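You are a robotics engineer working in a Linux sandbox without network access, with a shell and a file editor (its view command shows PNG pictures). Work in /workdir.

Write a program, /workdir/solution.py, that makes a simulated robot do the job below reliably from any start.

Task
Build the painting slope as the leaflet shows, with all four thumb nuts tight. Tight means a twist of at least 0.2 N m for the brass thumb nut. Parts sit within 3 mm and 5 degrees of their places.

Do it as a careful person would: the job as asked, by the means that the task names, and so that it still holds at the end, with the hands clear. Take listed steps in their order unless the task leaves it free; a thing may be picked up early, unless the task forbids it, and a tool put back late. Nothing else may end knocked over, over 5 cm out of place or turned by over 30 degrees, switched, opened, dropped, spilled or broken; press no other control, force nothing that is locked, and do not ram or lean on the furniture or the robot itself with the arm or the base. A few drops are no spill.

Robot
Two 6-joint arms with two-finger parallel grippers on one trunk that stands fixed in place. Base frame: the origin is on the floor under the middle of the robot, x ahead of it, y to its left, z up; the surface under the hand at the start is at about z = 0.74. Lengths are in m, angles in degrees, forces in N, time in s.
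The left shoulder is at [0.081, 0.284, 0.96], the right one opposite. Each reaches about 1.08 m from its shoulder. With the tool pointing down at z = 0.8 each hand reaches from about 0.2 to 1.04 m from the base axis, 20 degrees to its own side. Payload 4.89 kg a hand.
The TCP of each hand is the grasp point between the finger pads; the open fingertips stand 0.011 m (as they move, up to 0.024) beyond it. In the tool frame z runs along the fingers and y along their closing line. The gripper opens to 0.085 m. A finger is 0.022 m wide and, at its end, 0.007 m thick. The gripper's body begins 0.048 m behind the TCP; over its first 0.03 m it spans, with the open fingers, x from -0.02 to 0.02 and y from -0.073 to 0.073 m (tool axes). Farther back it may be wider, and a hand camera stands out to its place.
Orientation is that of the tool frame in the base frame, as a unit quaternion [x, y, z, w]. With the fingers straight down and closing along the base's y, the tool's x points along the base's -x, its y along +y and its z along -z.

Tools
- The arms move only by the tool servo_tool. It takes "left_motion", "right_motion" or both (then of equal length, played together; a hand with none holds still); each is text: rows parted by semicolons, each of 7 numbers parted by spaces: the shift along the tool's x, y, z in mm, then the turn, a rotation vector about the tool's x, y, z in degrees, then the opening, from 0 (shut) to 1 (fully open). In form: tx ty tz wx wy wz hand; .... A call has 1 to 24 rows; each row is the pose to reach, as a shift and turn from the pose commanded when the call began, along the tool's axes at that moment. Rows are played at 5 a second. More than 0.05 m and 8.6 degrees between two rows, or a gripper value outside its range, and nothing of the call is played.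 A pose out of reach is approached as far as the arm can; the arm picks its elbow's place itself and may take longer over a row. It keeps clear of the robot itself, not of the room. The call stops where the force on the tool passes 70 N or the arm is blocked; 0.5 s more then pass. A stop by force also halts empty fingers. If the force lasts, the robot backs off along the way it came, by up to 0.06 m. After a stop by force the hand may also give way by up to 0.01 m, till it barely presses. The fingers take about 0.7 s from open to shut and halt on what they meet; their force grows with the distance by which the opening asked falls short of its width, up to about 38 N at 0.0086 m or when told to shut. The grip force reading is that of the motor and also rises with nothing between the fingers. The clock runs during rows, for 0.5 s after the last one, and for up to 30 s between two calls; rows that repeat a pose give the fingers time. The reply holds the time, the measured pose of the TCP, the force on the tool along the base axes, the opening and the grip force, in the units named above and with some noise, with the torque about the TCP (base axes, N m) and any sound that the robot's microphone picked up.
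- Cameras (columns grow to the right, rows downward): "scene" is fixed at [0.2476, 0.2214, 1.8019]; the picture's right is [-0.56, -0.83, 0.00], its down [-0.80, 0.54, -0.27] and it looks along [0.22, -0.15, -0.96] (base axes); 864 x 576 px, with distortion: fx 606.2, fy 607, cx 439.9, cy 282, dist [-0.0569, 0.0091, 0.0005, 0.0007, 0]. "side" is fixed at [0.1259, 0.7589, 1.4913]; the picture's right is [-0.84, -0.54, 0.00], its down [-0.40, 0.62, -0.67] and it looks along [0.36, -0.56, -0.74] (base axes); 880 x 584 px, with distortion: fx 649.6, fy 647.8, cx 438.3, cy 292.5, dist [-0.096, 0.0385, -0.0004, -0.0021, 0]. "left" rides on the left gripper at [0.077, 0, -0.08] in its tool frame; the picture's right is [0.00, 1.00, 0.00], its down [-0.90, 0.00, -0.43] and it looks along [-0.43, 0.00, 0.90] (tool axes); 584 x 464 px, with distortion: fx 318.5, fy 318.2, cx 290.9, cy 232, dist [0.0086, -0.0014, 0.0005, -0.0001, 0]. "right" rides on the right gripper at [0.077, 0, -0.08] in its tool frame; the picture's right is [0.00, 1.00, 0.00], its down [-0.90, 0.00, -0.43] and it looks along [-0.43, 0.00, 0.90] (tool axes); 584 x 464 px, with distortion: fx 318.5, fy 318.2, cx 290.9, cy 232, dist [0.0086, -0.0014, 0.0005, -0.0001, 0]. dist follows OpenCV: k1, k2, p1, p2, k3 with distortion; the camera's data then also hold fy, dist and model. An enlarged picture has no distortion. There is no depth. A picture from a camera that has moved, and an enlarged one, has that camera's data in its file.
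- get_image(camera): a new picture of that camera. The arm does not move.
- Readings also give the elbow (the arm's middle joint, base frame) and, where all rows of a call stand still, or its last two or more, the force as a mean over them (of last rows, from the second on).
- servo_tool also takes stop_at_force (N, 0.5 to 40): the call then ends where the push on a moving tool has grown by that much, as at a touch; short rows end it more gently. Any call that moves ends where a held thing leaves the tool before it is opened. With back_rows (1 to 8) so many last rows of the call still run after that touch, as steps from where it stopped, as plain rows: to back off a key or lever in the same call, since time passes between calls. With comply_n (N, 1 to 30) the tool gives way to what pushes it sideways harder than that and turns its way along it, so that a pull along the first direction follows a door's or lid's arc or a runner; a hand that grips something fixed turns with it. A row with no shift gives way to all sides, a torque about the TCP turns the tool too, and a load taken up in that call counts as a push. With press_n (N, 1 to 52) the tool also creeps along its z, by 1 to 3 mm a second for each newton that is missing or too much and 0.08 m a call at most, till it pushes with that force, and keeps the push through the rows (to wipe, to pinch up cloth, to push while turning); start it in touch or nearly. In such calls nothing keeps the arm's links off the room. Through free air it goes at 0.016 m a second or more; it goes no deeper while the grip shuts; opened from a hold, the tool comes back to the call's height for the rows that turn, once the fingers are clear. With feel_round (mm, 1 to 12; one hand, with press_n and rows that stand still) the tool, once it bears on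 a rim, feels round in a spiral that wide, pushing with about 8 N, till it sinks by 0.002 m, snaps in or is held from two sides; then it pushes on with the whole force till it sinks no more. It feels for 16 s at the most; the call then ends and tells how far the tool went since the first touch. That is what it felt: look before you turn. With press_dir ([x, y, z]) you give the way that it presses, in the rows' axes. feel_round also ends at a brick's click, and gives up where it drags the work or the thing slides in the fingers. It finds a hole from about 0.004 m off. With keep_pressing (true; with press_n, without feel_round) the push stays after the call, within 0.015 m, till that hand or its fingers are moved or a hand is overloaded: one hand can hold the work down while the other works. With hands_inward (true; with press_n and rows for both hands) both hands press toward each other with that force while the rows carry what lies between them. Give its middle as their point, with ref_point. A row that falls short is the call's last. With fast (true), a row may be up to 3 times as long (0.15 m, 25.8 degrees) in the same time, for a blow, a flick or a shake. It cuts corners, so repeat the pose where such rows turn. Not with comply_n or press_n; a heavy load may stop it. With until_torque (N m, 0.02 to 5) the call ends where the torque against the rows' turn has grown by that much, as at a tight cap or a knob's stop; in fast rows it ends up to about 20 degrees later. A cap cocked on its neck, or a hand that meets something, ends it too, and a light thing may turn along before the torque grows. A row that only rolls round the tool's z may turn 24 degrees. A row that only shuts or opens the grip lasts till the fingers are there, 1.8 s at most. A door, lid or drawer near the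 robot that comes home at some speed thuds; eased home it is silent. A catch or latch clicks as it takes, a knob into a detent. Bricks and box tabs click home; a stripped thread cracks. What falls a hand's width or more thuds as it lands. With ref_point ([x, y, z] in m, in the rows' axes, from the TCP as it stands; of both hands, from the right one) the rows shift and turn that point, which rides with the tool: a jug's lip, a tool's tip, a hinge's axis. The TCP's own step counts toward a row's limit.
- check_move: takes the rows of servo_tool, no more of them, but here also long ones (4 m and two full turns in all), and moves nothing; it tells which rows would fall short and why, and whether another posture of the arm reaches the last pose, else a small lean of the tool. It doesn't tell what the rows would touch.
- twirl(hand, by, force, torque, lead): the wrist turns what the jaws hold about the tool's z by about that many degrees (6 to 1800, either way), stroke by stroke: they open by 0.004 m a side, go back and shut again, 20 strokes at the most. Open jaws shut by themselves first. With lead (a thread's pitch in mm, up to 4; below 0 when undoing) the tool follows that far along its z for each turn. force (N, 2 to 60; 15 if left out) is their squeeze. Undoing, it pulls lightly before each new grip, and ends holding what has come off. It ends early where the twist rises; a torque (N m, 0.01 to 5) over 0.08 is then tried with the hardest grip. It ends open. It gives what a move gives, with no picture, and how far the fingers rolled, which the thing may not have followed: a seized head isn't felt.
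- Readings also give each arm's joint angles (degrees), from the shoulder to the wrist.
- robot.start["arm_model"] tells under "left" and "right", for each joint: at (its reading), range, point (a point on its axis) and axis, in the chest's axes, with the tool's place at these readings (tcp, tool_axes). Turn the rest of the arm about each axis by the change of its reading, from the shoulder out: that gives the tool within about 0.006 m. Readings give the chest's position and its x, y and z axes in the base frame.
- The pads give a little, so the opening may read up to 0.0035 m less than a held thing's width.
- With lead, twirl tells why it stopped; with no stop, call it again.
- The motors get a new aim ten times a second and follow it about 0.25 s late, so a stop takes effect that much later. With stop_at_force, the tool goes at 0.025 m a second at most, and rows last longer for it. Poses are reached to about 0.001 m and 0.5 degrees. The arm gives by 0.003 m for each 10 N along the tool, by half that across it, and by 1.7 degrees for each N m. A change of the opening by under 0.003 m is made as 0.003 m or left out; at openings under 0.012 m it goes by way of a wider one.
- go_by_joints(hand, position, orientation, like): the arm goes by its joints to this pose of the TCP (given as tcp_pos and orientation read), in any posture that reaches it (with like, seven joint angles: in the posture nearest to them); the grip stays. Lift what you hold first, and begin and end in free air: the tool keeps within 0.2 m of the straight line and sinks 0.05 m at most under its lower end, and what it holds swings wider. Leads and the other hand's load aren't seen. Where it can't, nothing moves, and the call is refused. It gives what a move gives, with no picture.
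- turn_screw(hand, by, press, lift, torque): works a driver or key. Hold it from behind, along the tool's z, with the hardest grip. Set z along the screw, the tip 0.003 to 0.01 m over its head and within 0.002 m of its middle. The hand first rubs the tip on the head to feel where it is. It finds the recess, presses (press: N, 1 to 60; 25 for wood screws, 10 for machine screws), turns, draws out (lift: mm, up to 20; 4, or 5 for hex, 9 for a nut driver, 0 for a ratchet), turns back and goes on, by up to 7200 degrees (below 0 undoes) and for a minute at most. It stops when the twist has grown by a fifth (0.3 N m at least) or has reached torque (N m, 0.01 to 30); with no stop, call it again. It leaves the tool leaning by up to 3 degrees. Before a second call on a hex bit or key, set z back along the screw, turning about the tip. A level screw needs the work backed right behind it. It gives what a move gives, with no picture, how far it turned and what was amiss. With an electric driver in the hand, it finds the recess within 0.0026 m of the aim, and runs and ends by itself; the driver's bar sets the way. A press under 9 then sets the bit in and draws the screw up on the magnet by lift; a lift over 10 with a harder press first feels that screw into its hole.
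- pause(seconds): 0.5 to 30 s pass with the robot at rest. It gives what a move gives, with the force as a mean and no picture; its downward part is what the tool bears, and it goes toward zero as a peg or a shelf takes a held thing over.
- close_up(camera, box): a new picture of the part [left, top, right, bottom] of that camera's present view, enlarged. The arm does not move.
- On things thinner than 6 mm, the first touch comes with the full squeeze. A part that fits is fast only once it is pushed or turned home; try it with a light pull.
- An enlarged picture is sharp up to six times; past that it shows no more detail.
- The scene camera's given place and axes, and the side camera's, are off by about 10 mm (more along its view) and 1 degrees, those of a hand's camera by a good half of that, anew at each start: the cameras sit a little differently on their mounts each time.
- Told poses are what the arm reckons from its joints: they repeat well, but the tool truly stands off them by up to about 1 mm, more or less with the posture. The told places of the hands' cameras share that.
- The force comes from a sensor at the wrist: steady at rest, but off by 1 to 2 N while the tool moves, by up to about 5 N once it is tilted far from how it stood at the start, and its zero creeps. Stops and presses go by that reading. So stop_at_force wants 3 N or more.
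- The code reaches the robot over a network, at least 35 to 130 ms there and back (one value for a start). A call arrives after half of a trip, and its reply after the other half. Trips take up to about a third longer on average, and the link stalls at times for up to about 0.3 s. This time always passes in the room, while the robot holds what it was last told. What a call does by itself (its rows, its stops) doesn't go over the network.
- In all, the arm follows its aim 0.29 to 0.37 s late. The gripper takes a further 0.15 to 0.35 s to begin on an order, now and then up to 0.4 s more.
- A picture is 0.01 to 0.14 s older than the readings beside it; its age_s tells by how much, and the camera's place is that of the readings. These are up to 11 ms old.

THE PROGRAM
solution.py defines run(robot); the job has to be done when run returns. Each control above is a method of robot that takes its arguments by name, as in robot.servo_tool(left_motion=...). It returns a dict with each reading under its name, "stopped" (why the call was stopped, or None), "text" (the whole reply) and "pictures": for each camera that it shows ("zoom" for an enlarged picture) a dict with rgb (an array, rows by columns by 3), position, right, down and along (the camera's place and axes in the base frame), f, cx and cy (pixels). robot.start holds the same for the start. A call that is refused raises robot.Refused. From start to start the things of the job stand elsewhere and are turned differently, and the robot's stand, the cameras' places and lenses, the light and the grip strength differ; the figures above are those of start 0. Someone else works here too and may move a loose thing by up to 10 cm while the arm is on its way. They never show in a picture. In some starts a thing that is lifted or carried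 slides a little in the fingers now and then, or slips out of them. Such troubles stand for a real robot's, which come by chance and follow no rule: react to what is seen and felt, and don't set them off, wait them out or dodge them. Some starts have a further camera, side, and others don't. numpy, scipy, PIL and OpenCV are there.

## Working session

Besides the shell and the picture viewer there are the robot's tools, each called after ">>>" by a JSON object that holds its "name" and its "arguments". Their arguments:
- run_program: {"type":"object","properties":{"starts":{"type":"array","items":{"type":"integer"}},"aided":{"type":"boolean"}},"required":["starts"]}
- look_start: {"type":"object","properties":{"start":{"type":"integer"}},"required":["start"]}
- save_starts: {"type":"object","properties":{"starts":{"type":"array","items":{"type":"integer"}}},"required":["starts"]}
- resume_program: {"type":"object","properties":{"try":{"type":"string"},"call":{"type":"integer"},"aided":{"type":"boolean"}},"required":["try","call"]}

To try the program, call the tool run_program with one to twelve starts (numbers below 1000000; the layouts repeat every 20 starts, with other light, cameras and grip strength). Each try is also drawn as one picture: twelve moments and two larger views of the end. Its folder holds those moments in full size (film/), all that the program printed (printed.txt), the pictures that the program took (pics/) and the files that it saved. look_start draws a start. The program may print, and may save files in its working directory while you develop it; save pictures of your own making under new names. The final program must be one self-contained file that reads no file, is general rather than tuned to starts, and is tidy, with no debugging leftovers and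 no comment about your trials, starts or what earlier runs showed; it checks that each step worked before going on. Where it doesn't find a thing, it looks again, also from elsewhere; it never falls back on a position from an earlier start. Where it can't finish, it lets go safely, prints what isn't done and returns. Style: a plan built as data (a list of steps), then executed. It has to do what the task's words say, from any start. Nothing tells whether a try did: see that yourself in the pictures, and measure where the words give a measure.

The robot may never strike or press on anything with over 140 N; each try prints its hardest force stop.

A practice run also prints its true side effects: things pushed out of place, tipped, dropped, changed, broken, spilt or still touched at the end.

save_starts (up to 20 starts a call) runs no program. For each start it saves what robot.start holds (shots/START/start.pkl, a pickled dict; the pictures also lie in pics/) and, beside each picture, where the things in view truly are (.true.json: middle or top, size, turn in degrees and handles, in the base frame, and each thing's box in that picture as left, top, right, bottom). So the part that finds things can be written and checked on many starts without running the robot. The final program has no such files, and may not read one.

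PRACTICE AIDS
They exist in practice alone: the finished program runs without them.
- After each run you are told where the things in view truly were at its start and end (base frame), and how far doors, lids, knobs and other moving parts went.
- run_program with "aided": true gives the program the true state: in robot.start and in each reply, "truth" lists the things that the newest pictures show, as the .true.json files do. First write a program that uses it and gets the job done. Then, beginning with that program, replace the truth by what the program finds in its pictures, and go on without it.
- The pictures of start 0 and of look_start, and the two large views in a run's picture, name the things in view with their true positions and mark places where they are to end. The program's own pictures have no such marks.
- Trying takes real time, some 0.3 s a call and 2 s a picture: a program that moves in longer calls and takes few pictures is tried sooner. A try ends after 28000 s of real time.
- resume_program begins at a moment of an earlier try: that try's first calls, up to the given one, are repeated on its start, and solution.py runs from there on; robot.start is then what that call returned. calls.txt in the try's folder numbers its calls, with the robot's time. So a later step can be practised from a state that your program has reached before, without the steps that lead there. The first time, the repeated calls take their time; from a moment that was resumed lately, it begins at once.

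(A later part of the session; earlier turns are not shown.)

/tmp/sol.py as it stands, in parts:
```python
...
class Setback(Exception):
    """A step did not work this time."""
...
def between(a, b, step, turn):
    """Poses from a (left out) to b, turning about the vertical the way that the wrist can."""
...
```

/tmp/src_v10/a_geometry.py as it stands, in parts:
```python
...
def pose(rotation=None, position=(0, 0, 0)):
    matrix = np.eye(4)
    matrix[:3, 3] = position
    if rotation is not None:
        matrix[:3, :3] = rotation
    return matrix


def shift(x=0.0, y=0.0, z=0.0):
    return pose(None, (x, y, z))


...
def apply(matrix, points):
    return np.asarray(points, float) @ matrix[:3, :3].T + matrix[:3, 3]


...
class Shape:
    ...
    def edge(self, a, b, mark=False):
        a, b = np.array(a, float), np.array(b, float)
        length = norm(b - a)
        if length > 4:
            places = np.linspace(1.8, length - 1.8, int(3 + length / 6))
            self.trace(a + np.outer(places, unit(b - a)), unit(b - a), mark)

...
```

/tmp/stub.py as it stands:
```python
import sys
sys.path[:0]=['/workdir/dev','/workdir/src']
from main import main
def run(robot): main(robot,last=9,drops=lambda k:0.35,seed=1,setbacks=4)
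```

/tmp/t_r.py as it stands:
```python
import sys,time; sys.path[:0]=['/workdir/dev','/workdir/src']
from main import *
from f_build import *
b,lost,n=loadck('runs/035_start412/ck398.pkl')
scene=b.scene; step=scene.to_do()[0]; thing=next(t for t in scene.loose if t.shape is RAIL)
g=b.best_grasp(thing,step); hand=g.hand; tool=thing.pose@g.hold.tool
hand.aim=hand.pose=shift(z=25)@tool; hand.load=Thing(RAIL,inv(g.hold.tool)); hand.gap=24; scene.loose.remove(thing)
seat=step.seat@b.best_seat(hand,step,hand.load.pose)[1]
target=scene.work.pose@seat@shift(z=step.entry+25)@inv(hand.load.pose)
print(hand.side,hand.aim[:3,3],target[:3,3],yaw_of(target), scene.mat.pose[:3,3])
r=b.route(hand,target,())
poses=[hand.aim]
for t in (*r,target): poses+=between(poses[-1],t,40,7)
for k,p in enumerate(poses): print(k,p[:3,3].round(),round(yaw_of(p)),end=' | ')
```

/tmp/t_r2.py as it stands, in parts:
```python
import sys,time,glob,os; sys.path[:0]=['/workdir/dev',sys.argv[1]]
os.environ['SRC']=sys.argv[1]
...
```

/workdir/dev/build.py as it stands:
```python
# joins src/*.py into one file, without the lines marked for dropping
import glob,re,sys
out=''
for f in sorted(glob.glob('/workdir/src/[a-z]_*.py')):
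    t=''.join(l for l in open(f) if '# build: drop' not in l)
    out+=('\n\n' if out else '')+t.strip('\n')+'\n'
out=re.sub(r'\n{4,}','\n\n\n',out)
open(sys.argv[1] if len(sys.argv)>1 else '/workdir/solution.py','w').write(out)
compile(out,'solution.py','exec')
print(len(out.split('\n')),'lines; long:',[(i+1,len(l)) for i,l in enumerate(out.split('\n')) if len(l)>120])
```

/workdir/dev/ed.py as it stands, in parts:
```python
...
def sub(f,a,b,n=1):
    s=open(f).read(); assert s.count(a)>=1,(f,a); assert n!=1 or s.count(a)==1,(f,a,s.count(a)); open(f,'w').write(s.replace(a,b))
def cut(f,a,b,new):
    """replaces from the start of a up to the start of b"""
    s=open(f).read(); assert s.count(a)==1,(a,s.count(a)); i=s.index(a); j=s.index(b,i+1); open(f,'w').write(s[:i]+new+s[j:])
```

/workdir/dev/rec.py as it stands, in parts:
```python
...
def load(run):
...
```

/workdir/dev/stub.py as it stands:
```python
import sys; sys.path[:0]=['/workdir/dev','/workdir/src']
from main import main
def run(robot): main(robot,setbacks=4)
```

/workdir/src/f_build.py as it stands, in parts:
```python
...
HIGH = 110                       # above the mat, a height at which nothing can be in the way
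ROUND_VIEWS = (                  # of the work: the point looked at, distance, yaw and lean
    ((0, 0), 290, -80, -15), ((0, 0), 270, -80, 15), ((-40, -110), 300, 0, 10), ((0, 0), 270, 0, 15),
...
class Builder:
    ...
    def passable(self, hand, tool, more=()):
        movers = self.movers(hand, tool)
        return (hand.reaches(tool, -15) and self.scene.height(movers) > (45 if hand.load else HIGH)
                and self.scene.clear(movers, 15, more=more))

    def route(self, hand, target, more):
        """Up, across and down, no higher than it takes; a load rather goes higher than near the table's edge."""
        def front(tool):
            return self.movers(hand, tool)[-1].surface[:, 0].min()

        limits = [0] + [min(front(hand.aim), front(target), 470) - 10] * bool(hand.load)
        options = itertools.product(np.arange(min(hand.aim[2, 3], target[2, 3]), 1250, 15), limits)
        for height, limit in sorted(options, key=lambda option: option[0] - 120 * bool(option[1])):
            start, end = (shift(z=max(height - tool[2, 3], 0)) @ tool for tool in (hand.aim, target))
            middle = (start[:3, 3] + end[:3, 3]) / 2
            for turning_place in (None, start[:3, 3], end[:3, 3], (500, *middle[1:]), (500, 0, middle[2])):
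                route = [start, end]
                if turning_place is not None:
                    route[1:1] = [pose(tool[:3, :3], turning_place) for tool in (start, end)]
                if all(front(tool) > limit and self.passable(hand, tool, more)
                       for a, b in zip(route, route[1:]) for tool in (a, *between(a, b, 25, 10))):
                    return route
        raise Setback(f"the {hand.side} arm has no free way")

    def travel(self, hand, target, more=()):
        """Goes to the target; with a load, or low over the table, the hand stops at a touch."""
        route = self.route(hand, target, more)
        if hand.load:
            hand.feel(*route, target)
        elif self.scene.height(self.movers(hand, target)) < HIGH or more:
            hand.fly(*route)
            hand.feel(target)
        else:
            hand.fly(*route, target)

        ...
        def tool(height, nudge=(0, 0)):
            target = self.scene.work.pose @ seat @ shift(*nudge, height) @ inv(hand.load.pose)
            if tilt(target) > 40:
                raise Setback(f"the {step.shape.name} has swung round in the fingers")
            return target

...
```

```bash
cd /workdir; cat > /tmp/e1.py <<'EOF'
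import sys; sys.path[:0]=['/workdir/dev']
from ed import *
cut(F,"    def route(self, hand, target, more):","    def travel(",'''    def nears_edge(self, hand, tools):
        """Whether on this way the load swings out toward the table's front edge, over which it could fall."""
        fronts = [(tool @ hand.load.pose @ shift(*corner))[0, 3] for tool in tools for corner in hand.load.shape.corners]
        fronts = np.reshape(fronts, (len(tools), -1)).min(axis=1)
        return (fronts < np.minimum(np.maximum.accumulate(fronts), min(fronts[-1], SAFE_X)) - 10).any()

    def route(self, hand, target, more):
        """Up, across and down, no higher than it takes; a load rather goes higher than by the table's edge."""
        options = itertools.product(np.arange(min(hand.aim[2, 3], target[2, 3]), 1250, 15), {False, bool(hand.load)})
        for height, wary in sorted(options, key=lambda option: option[0] - 120 * option[1]):
            start, end = (shift(z=max(height - tool[2, 3], 0)) @ tool for tool in (hand.aim, target))
            middle = (start[:3, 3] + end[:3, 3]) / 2
            for turning_place in (None, start[:3, 3], end[:3, 3], (500, *middle[1:]), (500, 0, middle[2])):
                route = [start, end]
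                if turning_place is not None:
                    route[1:1] = [pose(tool[:3, :3], turning_place) for tool in (start, end)]
                tools = [tool for a, b in zip(route, route[1:]) for tool in (a, *between(a, b, 25, 10))]
                if not (wary and self.nears_edge(hand, tools)) and all(self.passable(hand, t, more) for t in tools):
                    return route
        raise Setback(f"the {hand.side} arm has no free way")

''')
sub(F,'''        fronts = [(tool @ hand.load.pose @ shift(*corner))[0, 3] for tool in tools for corner in hand.load.shape.corners]
        fronts = np.reshape(fronts, (len(tools), -1)).min(axis=1)
''','''        fronts = [apply(tool @ hand.load.pose, hand.load.shape.corners)[:, 0].min() for tool in tools]
''')
sub(F,"ROUND_VIEWS = (  ","SAFE_X = 470                     # what falls beyond this stays on the table\nROUND_VIEWS = (  ")
EOF
python /tmp/e1.py; time python /tmp/t_r.py; echo; time timeout 500 python /tmp/t_r2.py /workdir/src; grep -n "corners" src/a_geometry.py | head
```

```text
left [410.51   7.43 804.88] [647.86 105.95 899.42] -4.531115620937054 [559.76   2.98 746.74]
0 [411.   7. 805.] -89 | 1 [411.   7. 842.] -89 | 2 [411.   7. 880.] -89 | 3 [429.  15. 881.] -83 | 4 [447.  23. 883.] -76 | 5 [465.  30. 884.] -70 | 6 [484.  38. 886.] -63 | 7 [502.  45. 887.] -57 | 8 [520.  53. 889.] -50 | 9 [538.  60. 890.] -44 | 10 [557.  68. 892.] -37 | 11 [575.  76. 893.] -31 | 12 [593.  83. 895.] -24 | 13 [611.  91. 896.] -18 | 14 [630.  98. 898.] -11 | 15 [648. 106. 899.] -5 | 16 [648. 106. 899.] -5 | 
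410 ch:602/602 z55 n0(0) p31 | ch:602/602 z55 n0(0) p19 | ti:583/583 z86 n0(0) p58 | sl:573/573 z96 n0(0) p64 | sl:574/573 z101 n0(0) p57 | sl:574/573 z83 n0(0) p58 | sl:628/628 z87 n0(0) p68 | sl:448/448 z103 n0(0) p36 | th:498/482 z122 n0(0) p41 | th:551/482 z97 n0(0) p27
411 ch:603/603 z55 n0(0) p33 | ch:602/602 z55 n0(0) p20 | ti:626/626 z85 n0(0) p58 | sl:574/574 z96 n0(0) p62 | sl:686/675 z115 n0(0) p40 | sl:640/638 z96 n0(0) p77 | sl:491/491 z101 n0(0) p35 | sl:607/602 z115 n0(0) p37 | th:498/487 z120 n0(0) p40 | th:551/487 z96 n0(0) p27
412 ch:504/495 z101 n0(0) p44 | ch:503/503 z56 n0(0) p31 | ti:485/485 z86 n0(0) p41 | sl:469/469 z115 n0(0) p43 | sl:471/471 z115 n0(0) p33 | sl:470/470 z116 n0(0) p32 | sl:470/470 z115 n0(0) p45 | sl:496/496 z115 n0(0) p48 | sl:469/469 z115 n0(0) p48 | sl:471/471 z115 n0(0) p47 | sl:471/471 z116 n0(0) p37 | th:396/396 z119 n9(100) p36
413 ch:504/504 z115 n0(0) p45 | ch:504/497 z55 n0(0) p24 | ti:485/485 z116 n0(0) p40 | sl:382/382 z95 n17(71) p51 | sl:474/474 z89 n0(0) p56 | sl:475/475 z101 n0(0) p43 | sl:485/485 z100 n0(0) p36 | sl:474/474 z100 n0(0) p27 | th:398/398 z120 n6(70) p36 | th:452/452 z95 n0(0) p26 | th:452/443 z101 n0(0) p38
414 
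415 ch:510/510 z55 n0(0) p33 | ch:510/510 z55 n0(0) p21 | sl:477/477 z96 n0(0) p69 | sl:478/478 z89 n0(0) p63 | sl:478/478 z82 n0(0) p58 | sl:478/478 z100 n0(0) p58 | sl:479/474 z115 n0(0) p39 | th:403/403 z122 n0(0) p36 | th:457/457 z96 n0(0) p15
416 ch:553/553 z55 n0(0) p33 | ch:553/553 z55 n0(0) p23 | ti:475/475 z99 n0(0) p45 | sl:524/523 z101 n0(0) p59 | sl:524/524 z93 n0(0) p58 | sl:524/523 z88 n0(0) p62 | sl:544/542 z81 n0(0) p75 | sl:570/570 z101 n0(0) p23 | th:449/449 z117 n0(0) p47 | th:501/501 z96 n0(0) p22
417 ch:552/552 z115 n0(0) p43 | ch:550/548 z55 n0(0) p29 | ti:535/535 z115 n0(0) p40 | sl:429/429 z93 n0(0) p42 | sl:460/460 z86 n0(0) p51 | sl:509/509 z99 n0(0) p40 | sl:523/523 z99 n0(0) p42 | sl:512/512 z99 n0(0) p29 | th:437/437 z119 n0(0) p64 | th:490/490 z99 n0(0) p33
418 ch:553/553 z115 n0(0) p51 | ch:553/553 z56 n0(0) p15 | ti:535/534 z86 n0(0) p58 | sl:464/463 z96 n0(0) p72 | sl:524/524 z89 n0(0) p62 | sl:524/524 z82 n0(0) p57 | sl:524/524 z100 n0(0) p57 | sl:524/523 z115 n0(0) p38 | th:423/423 z121 n0(0) p41 | th:502/487 z96 n0(0) p18 | th:494/494 z95 n0(0) p16
419 ch:562/562 z55 n0(0) p32 | ch:562/562 z56 n0(0) p19 | ti:544/544 z85 n0(0) p55 | sl:528/528 z96 n0(0) p45 | sl:529/529 z90 n0(0) p34 | sl:529/529 z101 n0(0) p41 | sl:528/528 z101 n0(0) p50 | sl:530/530 z101 n0(0) p33 | th:428/428 z122 n0(0) p50 | th:508/508 z97 n0(0) p63
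88:def corners(xs, ys, zs):
99:        self.points = self.tangents = self.corners = np.zeros((0, 3))
125:        self.corners = np.r_[self.corners, points]
150:        self.corners = np.r_[self.corners, apply(place, other.corners)]
156:        return np.r_[self.points, self.corners]
160:        return (self.corners.min(axis=0) + self.corners.max(axis=0)) / 2
165:        points = np.random.default_rng(0).uniform(self.corners.min(axis=0), self.corners.max(axis=0), (20000, 3))
228:    for x, y, z in corners((-TENON_X, TENON_X), (-SPAN, SPAN), (0,)):
271:    for centre in corners((-SPAN, SPAN), (0,), (-thickness / 2, thickness / 2)):
320:        shape.solid(corners((-11, 11), (face, face + 7), (tip - 37.5, tip)) * flip)
real	0m1.045s
user	0m0.993s
sys	0m0.039s

real	1m16.158s
user	1m15.842s
sys	0m0.086s
```

```bash
cd /workdir; rm -rf /tmp/src_v11; cp -r src /tmp/src_v11; python dev/build.py /tmp/sol.py; python /tmp/unused.py; cp dev/stub.py solution.py; df -h /workdir | tail -1; free -m
```

```text
2011 lines; long: []
def run
undefined set()
/dev/vda        252G   11G   71G  14% /
               total        used        free      shared  buff/cache   available
Mem:            3984         407        3316          13         529        3577
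Swap:              0           0           0
```

>>> {"name": "run_program", "arguments": {"starts": [414,501,412,420,421,422,423,424,425,426]}}

```text
start 414: the program ran to its end; ended at 1749 s after 516 calls; force stops 0; side effects: none; picture: runs/037_start414/film.png
truly, at the start (base frame, m): slope base middle [0.66, 0.1, 0.758], turned -90.0 degrees; sloping cheek middle [0.646, -0.075, 0.793], turned -90.0 degrees; sloping cheek middle [0.646, -0.13, 0.793], turned -90.0 degrees; notched tie bar middle [0.647, -0.18, 0.761], turned 0.0 degrees; beech slat middle [0.634, 0.263, 0.753], turned 0.0 degrees; beech slat middle [0.633, 0.312, 0.753], turned 0.0 degrees; beech slat middle [0.633, 0.361, 0.753], turned 0.0 degrees; beech slat middle [0.633, 0.41, 0.753], turned 0.0 degrees; beech slat middle [0.633, 0.459, 0.753], turned 0.0 degrees; thick ledge middle [0.51, 0.099, 0.761], turned -90.0 degrees; thin rail middle [0.457, 0.098, 0.755], turned -90.0 degrees; brass thumb nut middle [0.497, -0.236, 0.756], turned 90.0 degrees; brass thumb nut middle [0.484, -0.107, 0.756], turned 80.0 degrees; brass thumb nut middle [0.615, -0.23, 0.756], turned -114.0 degrees; brass thumb nut middle [0.692, -0.253, 0.756], turned 148.0 degrees; grey drawing board middle [0.605, 0.104, 0.748], turned -90.0 degrees
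truly, at the end (base frame, m): slope base middle [0.655, 0.099, 0.758], turned -91.0 degrees; sloping cheek middle [0.656, 0.189, 0.8], turned -91.0 degrees; sloping cheek middle [0.654, 0.009, 0.8], turned -91.0 degrees; notched tie bar middle [0.668, 0.099, 0.789], turned 89.0 degrees; beech slat middle [0.679, 0.099, 0.812], turned -91.0 degrees; beech slat middle [0.627, 0.099, 0.798], turned -91.0 degrees; beech slat middle [0.653, 0.099, 0.805], turned -91.0 degrees; beech slat middle [0.601, 0.099, 0.791], turned -91.0 degrees; beech slat middle [0.706, 0.098, 0.819], turned -91.0 degrees; thick ledge middle [0.573, 0.1, 0.795], turned -91.0 degrees; thin rail middle [0.737, 0.098, 0.825], turned -91.0 degrees; brass thumb nut middle [0.572, 0.01, 0.814], turned 109.0 degrees; brass thumb nut middle [0.574, 0.19, 0.814], turned 98.0 degrees; brass thumb nut middle [0.736, 0.008, 0.838], turned -89.0 degrees; brass thumb nut middle [0.738, 0.188, 0.838], turned 167.0 degrees; clear pane middle [0.605, -0.545, 0.777], turned -90.0 degrees

start 501: the program ran to its end; ended at 1728 s after 498 calls; force stops 0; side effects: none; picture: runs/037_start501/film.png
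truly, at the start (base frame, m): slope base middle [0.706, 0.096, 0.758], turned 18.0 degrees; sloping cheek middle [0.664, -0.065, 0.793], turned -89.0 degrees; sloping cheek middle [0.665, -0.12, 0.793], turned -89.0 degrees; notched tie bar middle [0.666, -0.17, 0.761], turned 1.0 degrees; beech slat middle [0.649, 0.272, 0.753], turned 1.0 degrees; beech slat middle [0.648, 0.321, 0.753], turned 1.0 degrees; beech slat middle [0.475, 0.314, 0.753], turned -83.0 degrees; beech slat middle [0.646, 0.419, 0.753], turned 1.0 degrees; beech slat middle [0.59, 0.502, 0.749], turned 1.0 degrees; thick ledge middle [0.526, 0.107, 0.761], turned -89.0 degrees; thin rail middle [0.473, 0.03, 0.755], turned -87.0 degrees; brass thumb nut middle [0.517, -0.228, 0.756], turned 91.0 degrees; brass thumb nut middle [0.446, -0.258, 0.752], turned -112.0 degrees; brass thumb nut middle [0.618, -0.231, 0.756], turned 105.0 degrees; brass thumb nut middle [0.737, -0.251, 0.756], turned 45.0 degrees; grey drawing board middle [0.621, 0.114, 0.748], turned -89.0 degrees
truly, at the end (base frame, m): slope base middle [0.705, 0.097, 0.758], turned 18.0 degrees; sloping cheek middle [0.791, 0.125, 0.8], turned -162.0 degrees; sloping cheek middle [0.62, 0.069, 0.8], turned -162.0 degrees; notched tie bar middle [0.709, 0.084, 0.789], turned 18.0 degrees; beech slat middle [0.705, 0.099, 0.805], turned 18.0 degrees; beech slat middle [0.712, 0.074, 0.812], turned 18.0 degrees; beech slat middle [0.697, 0.124, 0.798], turned 18.0 degrees; beech slat middle [0.721, 0.049, 0.819], turned 18.0 degrees; beech slat middle [0.689, 0.149, 0.791], turned 18.0 degrees; thick ledge middle [0.68, 0.175, 0.795], turned 18.0 degrees; thin rail middle [0.73, 0.02, 0.825], turned 18.0 degrees; brass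 thumb nut middle [0.595, 0.147, 0.814], turned 119.0 degrees; brass thumb nut middle [0.816, 0.047, 0.838], turned -102.0 degrees; brass thumb nut middle [0.765, 0.203, 0.814], turned 133.0 degrees; brass thumb nut middle [0.645, -0.009, 0.838], turned 75.0 degrees; clear pane middle [0.605, -0.545, 0.777], turned -90.0 degrees

start 412: the program ran to its end; ended at 2064 s after 627 calls; force stops 0; side effects: none; picture: runs/037_start412/film.png
truly, at the start (base frame, m): slope base middle [0.649, 0.025, 0.757], turned -5.0 degrees; sloping cheek middle [0.599, -0.175, 0.793], turned -89.0 degrees; sloping cheek middle [0.6, -0.23, 0.793], turned -89.0 degrees; notched tie bar middle [0.601, -0.28, 0.761], turned 1.0 degrees; beech slat middle [0.586, 0.162, 0.753], turned 1.0 degrees; beech slat middle [0.586, 0.211, 0.753], turned 1.0 degrees; beech slat middle [0.585, 0.26, 0.753], turned 1.0 degrees; beech slat middle [0.585, 0.309, 0.753], turned 1.0 degrees; beech slat middle [0.584, 0.358, 0.753], turned 1.0 degrees; thick ledge middle [0.463, -0.002, 0.761], turned -89.0 degrees; thin rail middle [0.41, -0.002, 0.755], turned -89.0 degrees; brass thumb nut middle [0.451, -0.337, 0.756], turned 91.0 degrees; brass thumb nut middle [0.656, -0.336, 0.756], turned 95.0 degrees; brass thumb nut middle [0.581, -0.336, 0.756], turned 91.0 degrees; brass thumb nut middle [0.389, -0.302, 0.756], turned -13.0 degrees; grey drawing board middle [0.558, 0.004, 0.748], turned -89.0 degrees
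truly, at the end (base frame, m): slope base middle [0.649, 0.025, 0.757], turned -5.0 degrees; sloping cheek middle [0.739, 0.018, 0.798], turned -5.0 degrees; sloping cheek middle [0.56, 0.032, 0.8], turned -5.0 degrees; notched tie bar middle [0.651, 0.038, 0.788], turned -5.0 degrees; beech slat middle [0.645, -0.029, 0.79], turned -5.0 degrees; beech slat middle [0.648, -0.003, 0.797], turned -5.0 degrees; beech slat middle [0.65, 0.023, 0.804], turned -5.0 degrees; beech slat middle [0.652, 0.049, 0.811], turned -5.0 degrees; beech slat middle [0.655, 0.075, 0.818], turned -5.0 degrees; thick ledge middle [0.644, -0.057, 0.794], turned 175.0 degrees; thin rail middle [0.657, 0.106, 0.824], turned -5.0 degrees; brass thumb nut middle [0.733, -0.064, 0.812], turned 110.0 degrees; brass thumb nut middle [0.747, 0.099, 0.836], turned 115.0 degrees; brass thumb nut middle [0.553, -0.05, 0.814], turned 109.0 degrees; brass thumb nut middle [0.567, 0.114, 0.838], turned 7.0 degrees; clear pane middle [0.555, -0.645, 0.777], turned -90.0 degrees

start 420: the program ran to its end; ended at 2125 s after 691 calls; force stops 0; side effects: none; picture: runs/037_start420/film.png
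truly, at the start (base frame, m): slope base middle [0.565, 0.105, 0.758], turned -90.0 degrees; sloping cheek middle [0.55, -0.07, 0.793], turned -90.0 degrees; sloping cheek middle [0.55, -0.125, 0.793], turned -90.0 degrees; notched tie bar middle [0.55, -0.175, 0.761], turned 0.0 degrees; beech slat middle [0.54, 0.268, 0.753], turned 0.0 degrees; beech slat middle [0.54, 0.317, 0.753], turned 0.0 degrees; beech slat middle [0.54, 0.366, 0.753], turned 0.0 degrees; beech slat middle [0.54, 0.415, 0.753], turned 0.0 degrees; beech slat middle [0.461, 0.486, 0.753], turned 171.0 degrees; thick ledge middle [0.415, 0.105, 0.761], turned -90.0 degrees; thin rail middle [0.322, 0.246, 0.751], turned -92.0 degrees; brass thumb nut middle [0.4, -0.23, 0.756], turned 90.0 degrees; brass thumb nut middle [0.348, -0.138, 0.756], turned -74.0 degrees; brass thumb nut middle [0.53, -0.23, 0.756], turned 90.0 degrees; brass thumb nut middle [0.661, -0.214, 0.756], turned -143.0 degrees; leaflet middle [0.828, 0.024, 0.873], turned -87.0 degrees
truly, at the end (base frame, m): slope base middle [0.565, 0.104, 0.758], turned -90.0 degrees; sloping cheek middle [0.566, 0.194, 0.8], turned -90.0 degrees; sloping cheek middle [0.565, 0.014, 0.8], turned -90.0 degrees; notched tie bar middle [0.579, 0.104, 0.789], turned 90.0 degrees; beech slat middle [0.511, 0.104, 0.791], turned -90.0 degrees; beech slat middle [0.537, 0.103, 0.798], turned -90.0 degrees; beech slat middle [0.564, 0.103, 0.805], turned -90.0 degrees; beech slat middle [0.59, 0.103, 0.812], turned -90.0 degrees; beech slat middle [0.616, 0.103, 0.819], turned 90.0 degrees; thick ledge middle [0.483, 0.104, 0.795], turned -90.0 degrees; thin rail middle [0.647, 0.103, 0.825], turned 90.0 degrees; brass thumb nut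 middle [0.483, 0.014, 0.814], turned 118.0 degrees; brass thumb nut middle [0.484, 0.194, 0.814], turned -52.0 degrees; brass thumb nut middle [0.647, 0.014, 0.838], turned 114.0 degrees; brass thumb nut middle [0.648, 0.193, 0.838], turned -98.0 degrees; blue painting shirt middle [0.545, 0.65, 0.77], its own corners (two of the hem, then the upper outer ends) [[0.622, 0.629, 0.742], [0.556, 0.679, 0.744], [0.557, 0.736, 0.741], [0.6, 0.561, 0.741]], the middle of its top edge [0.446, 0.675, 0.749], 18% lying open

start 421: the program ran to its end; ended at 1663 s after 495 calls; force stops 0; side effects: none; picture: runs/037_start421/film.png
truly, at the start (base frame, m): slope base middle [0.706, 0.096, 0.758], turned 18.0 degrees; sloping cheek middle [0.664, -0.065, 0.793], turned -89.0 degrees; sloping cheek middle [0.665, -0.12, 0.793], turned -89.0 degrees; notched tie bar middle [0.666, -0.17, 0.761], turned 1.0 degrees; beech slat middle [0.649, 0.272, 0.753], turned 1.0 degrees; beech slat middle [0.648, 0.321, 0.753], turned 1.0 degrees; beech slat middle [0.475, 0.314, 0.753], turned -83.0 degrees; beech slat middle [0.646, 0.419, 0.753], turned 1.0 degrees; beech slat middle [0.59, 0.502, 0.749], turned 1.0 degrees; thick ledge middle [0.526, 0.107, 0.761], turned -89.0 degrees; thin rail middle [0.473, 0.03, 0.755], turned -87.0 degrees; brass thumb nut middle [0.517, -0.228, 0.756], turned 91.0 degrees; brass thumb nut middle [0.446, -0.258, 0.752], turned -112.0 degrees; brass thumb nut middle [0.618, -0.231, 0.756], turned 105.0 degrees; brass thumb nut middle [0.737, -0.251, 0.756], turned 45.0 degrees; grey drawing board middle [0.621, 0.114, 0.748], turned -89.0 degrees
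truly, at the end (base frame, m): slope base middle [0.706, 0.096, 0.758], turned 18.0 degrees; sloping cheek middle [0.791, 0.124, 0.8], turned -162.0 degrees; sloping cheek middle [0.62, 0.068, 0.8], turned -162.0 degrees; notched tie bar middle [0.71, 0.083, 0.789], turned 18.0 degrees; beech slat middle [0.705, 0.097, 0.805], turned 18.0 degrees; beech slat middle [0.713, 0.072, 0.812], turned 18.0 degrees; beech slat middle [0.697, 0.122, 0.798], turned 18.0 degrees; beech slat middle [0.721, 0.047, 0.819], turned 18.0 degrees; beech slat middle [0.689, 0.147, 0.791], turned 18.0 degrees; thick ledge middle [0.68, 0.174, 0.795], turned 18.0 degrees; thin rail middle [0.73, 0.018, 0.825], turned 18.0 degrees; brass thumb nut middle [0.595, 0.146, 0.814], turned 114.0 degrees; brass thumb nut middle [0.817, 0.046, 0.838], turned -110.0 degrees; brass thumb nut middle [0.766, 0.202, 0.814], turned 128.0 degrees; brass thumb nut middle [0.646, -0.01, 0.838], turned 75.0 degrees; clear pane middle [0.605, -0.545, 0.777], turned -90.0 degrees

start 422: the program ran to its end; ended at 1679 s after 475 calls; force stops 0; side effects: none; picture: runs/037_start422/film.png
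truly, at the start (base frame, m): slope base middle [0.665, -0.045, 0.758], turned -90.0 degrees; sloping cheek middle [0.65, -0.22, 0.793], turned -90.0 degrees; sloping cheek middle [0.65, -0.275, 0.793], turned -90.0 degrees; notched tie bar middle [0.65, -0.325, 0.761], turned 0.0 degrees; beech slat middle [0.64, 0.118, 0.753], turned 0.0 degrees; beech slat middle [0.64, 0.167, 0.753], turned 0.0 degrees; beech slat middle [0.518, 0.215, 0.753], turned 174.0 degrees; beech slat middle [0.64, 0.265, 0.753], turned 0.0 degrees; beech slat middle [0.64, 0.314, 0.753], turned 0.0 degrees; thick ledge middle [0.515, -0.045, 0.761], turned -90.0 degrees; thin rail middle [0.462, -0.045, 0.755], turned -90.0 degrees; brass thumb nut middle [0.5, -0.38, 0.756], turned 90.0 degrees; brass thumb nut middle [0.443, -0.349, 0.756], turned 51.0 degrees; brass thumb nut middle [0.621, -0.372, 0.756], turned -103.0 degrees; brass thumb nut middle [0.597, -0.43, 0.749], turned -93.0 degrees; grey drawing board middle [0.61, -0.04, 0.748], turned -90.0 degrees
truly, at the end (base frame, m): slope base middle [0.664, -0.045, 0.758], turned -90.0 degrees; sloping cheek middle [0.664, -0.134, 0.8], turned -90.0 degrees; sloping cheek middle [0.665, 0.045, 0.8], turned -90.0 degrees; notched tie bar middle [0.678, -0.044, 0.789], turned 90.0 degrees; beech slat middle [0.61, -0.045, 0.791], turned -90.0 degrees; beech slat middle [0.636, -0.045, 0.798], turned -90.0 degrees; beech slat middle [0.715, -0.045, 0.819], turned 90.0 degrees; beech slat middle [0.663, -0.044, 0.805], turned -90.0 degrees; beech slat middle [0.689, -0.044, 0.812], turned -90.0 degrees; thick ledge middle [0.582, -0.045, 0.795], turned -90.0 degrees; thin rail middle [0.746, -0.045, 0.825], turned -90.0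 degrees; brass thumb nut middle [0.583, 0.045, 0.814], turned 110.0 degrees; brass thumb nut middle [0.582, -0.134, 0.814], turned 75.0 degrees; brass thumb nut middle [0.746, -0.134, 0.838], turned -79.0 degrees; brass thumb nut middle [0.747, 0.045, 0.838], turned -70.0 degrees; clear pane middle [0.605, -0.695, 0.777], turned -90.0 degrees

start 423: the program ran to its end; ended at 2536 s after 868 calls; force stops 0; side effects: none; picture: runs/037_start423/film.png
truly, at the start (base frame, m): slope base middle [0.604, 0.018, 0.758], turned 9.0 degrees; sloping cheek middle [0.55, -0.17, 0.793], turned -90.0 degrees; sloping cheek middle [0.55, -0.225, 0.793], turned -90.0 degrees; notched tie bar middle [0.55, -0.275, 0.761], turned 0.0 degrees; beech slat middle [0.54, 0.168, 0.753], turned 0.0 degrees; beech slat middle [0.54, 0.217, 0.753], turned 0.0 degrees; beech slat middle [0.54, 0.266, 0.753], turned 0.0 degrees; beech slat middle [0.54, 0.315, 0.753], turned 0.0 degrees; beech slat middle [0.542, 0.426, 0.744], turned -11.0 degrees; thick ledge middle [0.415, 0.005, 0.761], turned -90.0 degrees; thin rail middle [0.362, 0.005, 0.755], turned -90.0 degrees; brass thumb nut middle [0.4, -0.33, 0.756], turned 90.0 degrees; brass thumb nut middle [0.681, -0.347, 0.756], turned 20.0 degrees; brass thumb nut middle [0.533, -0.358, 0.756], turned 125.0 degrees; brass thumb nut middle [0.63, -0.315, 0.756], turned 65.0 degrees; grey drawing board middle [0.51, 0.01, 0.748], turned -90.0 degrees
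truly, at the end (base frame, m): slope base middle [0.604, 0.017, 0.758], turned 9.0 degrees; sloping cheek middle [0.516, 0.004, 0.8], turned -172.0 degrees; sloping cheek middle [0.694, 0.031, 0.8], turned -172.0 degrees; notched tie bar middle [0.606, 0.004, 0.789], turned 8.0 degrees; beech slat middle [0.601, 0.045, 0.798], turned 8.0 degrees; beech slat middle [0.608, -0.007, 0.812], turned 8.0 degrees; beech slat middle [0.612, -0.033, 0.819], turned 8.0 degrees; beech slat middle [0.597, 0.071, 0.791], turned 8.0 degrees; beech slat middle [0.605, 0.019, 0.805], turned 8.0 degrees; thick ledge middle [0.593, 0.098, 0.795], turned 8.0 degrees; thin rail middle [0.616, -0.063, 0.825], turned -172.0 degrees; brass thumb nut middle [0.706, -0.051, 0.838], turned -51.0 degrees; brass thumb nut middle [0.528, -0.077, 0.838], turned 38.0 degrees; brass thumb nut middle [0.504, 0.085, 0.814], turned 23.0 degrees; brass thumb nut middle [0.682, 0.112, 0.814], turned 78.0 degrees; clear pane middle [0.505, -0.645, 0.777], turned -90.0 degrees

start 424: the program ran to its end; ended at 2011 s after 635 calls; force stops 0; side effects: none; picture: runs/037_start424/film.png
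truly, at the start (base frame, m): slope base middle [0.615, -0.045, 0.758], turned -90.0 degrees; sloping cheek middle [0.6, -0.22, 0.793], turned -90.0 degrees; sloping cheek middle [0.6, -0.275, 0.793], turned -90.0 degrees; notched tie bar middle [0.6, -0.325, 0.761], turned 0.0 degrees; beech slat middle [0.59, 0.118, 0.753], turned 0.0 degrees; beech slat middle [0.59, 0.167, 0.753], turned 0.0 degrees; beech slat middle [0.59, 0.216, 0.753], turned 0.0 degrees; beech slat middle [0.59, 0.265, 0.753], turned 0.0 degrees; beech slat middle [0.59, 0.314, 0.753], turned 0.0 degrees; thick ledge middle [0.465, -0.045, 0.761], turned -90.0 degrees; thin rail middle [0.399, -0.198, 0.755], turned -99.0 degrees; brass thumb nut middle [0.45, -0.38, 0.756], turned 90.0 degrees; brass thumb nut middle [0.459, -0.261, 0.756], turned 3.0 degrees; brass thumb nut middle [0.569, -0.396, 0.756], turned -93.0 degrees; brass thumb nut middle [0.692, -0.384, 0.756], turned 82.0 degrees; clear pane middle [0.597, -0.695, 0.777], turned -90.0 degrees
truly, at the end (base frame, m): slope base middle [0.615, -0.045, 0.758], turned -90.0 degrees; sloping cheek middle [0.615, -0.135, 0.8], turned -90.0 degrees; sloping cheek middle [0.615, 0.045, 0.8], turned -90.0 degrees; notched tie bar middle [0.628, -0.045, 0.789], turned 90.0 degrees; beech slat middle [0.561, -0.045, 0.791], turned -90.0 degrees; beech slat middle [0.587, -0.045, 0.798], turned -90.0 degrees; beech slat middle [0.613, -0.045, 0.805], turned -90.0 degrees; beech slat middle [0.639, -0.045, 0.812], turned 90.0 degrees; beech slat middle [0.666, -0.045, 0.819], turned 90.0 degrees; thick ledge middle [0.533, -0.044, 0.795], turned -90.0 degrees; thin rail middle [0.697, -0.045, 0.825], turned -90.0 degrees; brass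 thumb nut middle [0.533, -0.135, 0.814], turned 117.0 degrees; brass thumb nut middle [0.533, 0.045, 0.814], turned 26.0 degrees; brass thumb nut middle [0.697, -0.135, 0.838], turned -14.0 degrees; brass thumb nut middle [0.697, 0.045, 0.838], turned 108.0 degrees; clear pane middle [0.555, -0.695, 0.777], turned -90.0 degrees

start 425: the program ran to its end; ended at 1941 s after 574 calls; force stops 0; side effects: none; picture: runs/037_start425/film.png
truly, at the start (base frame, m): slope base middle [0.665, 0.105, 0.758], turned -90.0 degrees; sloping cheek middle [0.65, -0.07, 0.793], turned -90.0 degrees; sloping cheek middle [0.65, -0.125, 0.793], turned -90.0 degrees; notched tie bar middle [0.777, -0.274, 0.761], turned 91.0 degrees; beech slat middle [0.64, 0.268, 0.753], turned 0.0 degrees; beech slat middle [0.64, 0.317, 0.753], turned 0.0 degrees; beech slat middle [0.64, 0.366, 0.753], turned 0.0 degrees; beech slat middle [0.64, 0.415, 0.753], turned 0.0 degrees; beech slat middle [0.716, 0.493, 0.753], turned 13.0 degrees; thick ledge middle [0.515, 0.105, 0.761], turned -90.0 degrees; thin rail middle [0.462, 0.105, 0.755], turned -90.0 degrees; brass thumb nut middle [0.5, -0.23, 0.756], turned 90.0 degrees; brass thumb nut middle [0.453, -0.113, 0.756], turned -177.0 degrees; brass thumb nut middle [0.601, -0.256, 0.756], turned 178.0 degrees; brass thumb nut middle [0.52, -0.132, 0.756], turned 159.0 degrees; grey drawing board middle [0.61, 0.11, 0.748], turned -90.0 degrees
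truly, at the end (base frame, m): slope base middle [0.665, 0.106, 0.758], turned -90.0 degrees; sloping cheek middle [0.665, 0.195, 0.8], turned -90.0 degrees; sloping cheek middle [0.664, 0.016, 0.8], turned -90.0 degrees; notched tie bar middle [0.678, 0.105, 0.789], turned 90.0 degrees; beech slat middle [0.61, 0.105, 0.791], turned -90.0 degrees; beech slat middle [0.663, 0.105, 0.805], turned -90.0 degrees; beech slat middle [0.689, 0.105, 0.812], turned -90.0 degrees; beech slat middle [0.715, 0.105, 0.819], turned -90.0 degrees; beech slat middle [0.637, 0.105, 0.798], turned -90.0 degrees; thick ledge middle [0.582, 0.105, 0.795], turned -90.0 degrees; thin rail middle [0.746, 0.105, 0.825], turned -90.0 degrees; brass thumb nut middle [0.582, 0.016, 0.814], turned 119.0 degrees; brass thumb nut middle [0.746, 0.015, 0.838], turned -149.0 degrees; brass thumb nut middle [0.747, 0.195, 0.838], turned -155.0 degrees; brass thumb nut middle [0.583, 0.196, 0.814], turned -175.0 degrees; clear pane middle [0.605, -0.545, 0.777], turned -90.0 degrees

start 426: the program ran to its end; ended at 1696 s after 485 calls; force stops 0; side effects: none; picture: runs/037_start426/film.png
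truly, at the start (base frame, m): slope base middle [0.571, -0.002, 0.758], turned -175.0 degrees; sloping cheek middle [0.548, -0.172, 0.793], turned -88.0 degrees; sloping cheek middle [0.549, -0.227, 0.793], turned -88.0 degrees; notched tie bar middle [0.551, -0.277, 0.761], turned 2.0 degrees; beech slat middle [0.528, 0.165, 0.753], turned 2.0 degrees; beech slat middle [0.526, 0.214, 0.753], turned 2.0 degrees; beech slat middle [0.473, 0.255, 0.753], turned 177.0 degrees; beech slat middle [0.524, 0.312, 0.753], turned 2.0 degrees; beech slat middle [0.522, 0.361, 0.753], turned 2.0 degrees; thick ledge middle [0.408, -0.001, 0.761], turned -88.0 degrees; thin rail middle [0.355, -0.003, 0.755], turned -88.0 degrees; brass thumb nut middle [0.402, -0.337, 0.756], turned 92.0 degrees; brass thumb nut middle [0.68, -0.365, 0.756], turned -52.0 degrees; brass thumb nut middle [0.511, -0.331, 0.756], turned 12.0 degrees; brass thumb nut middle [0.38, -0.255, 0.756], turned -125.0 degrees; grey drawing board middle [0.502, 0.007, 0.748], turned -88.0 degrees
truly, at the end (base frame, m): slope base middle [0.571, -0.003, 0.758], turned -175.0 degrees; sloping cheek middle [0.481, -0.01, 0.8], turned -175.0 degrees; sloping cheek middle [0.66, 0.006, 0.8], turned -175.0 degrees; notched tie bar middle [0.572, -0.015, 0.789], turned 5.0 degrees; beech slat middle [0.566, 0.052, 0.791], turned 5.0 degrees; beech slat middle [0.568, 0.026, 0.798], turned 5.0 degrees; beech slat middle [0.575, -0.053, 0.819], turned -175.0 degrees; beech slat middle [0.57, -0.001, 0.805], turned 5.0 degrees; beech slat middle [0.573, -0.027, 0.812], turned 5.0 degrees; thick ledge middle [0.563, 0.08, 0.795], turned -175.0 degrees; thin rail middle [0.577, -0.084, 0.825], turned -175.0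 degrees; brass thumb nut middle [0.474, 0.071, 0.814], turned 123.0 degrees; brass thumb nut middle [0.667, -0.076, 0.838], turned -22.0 degrees; brass thumb nut middle [0.488, -0.092, 0.838], turned 37.0 degrees; brass thumb nut middle [0.653, 0.087, 0.814], turned -98.0 degrees; clear pane middle [0.505, -0.645, 0.777], turned -90.0 degrees
```

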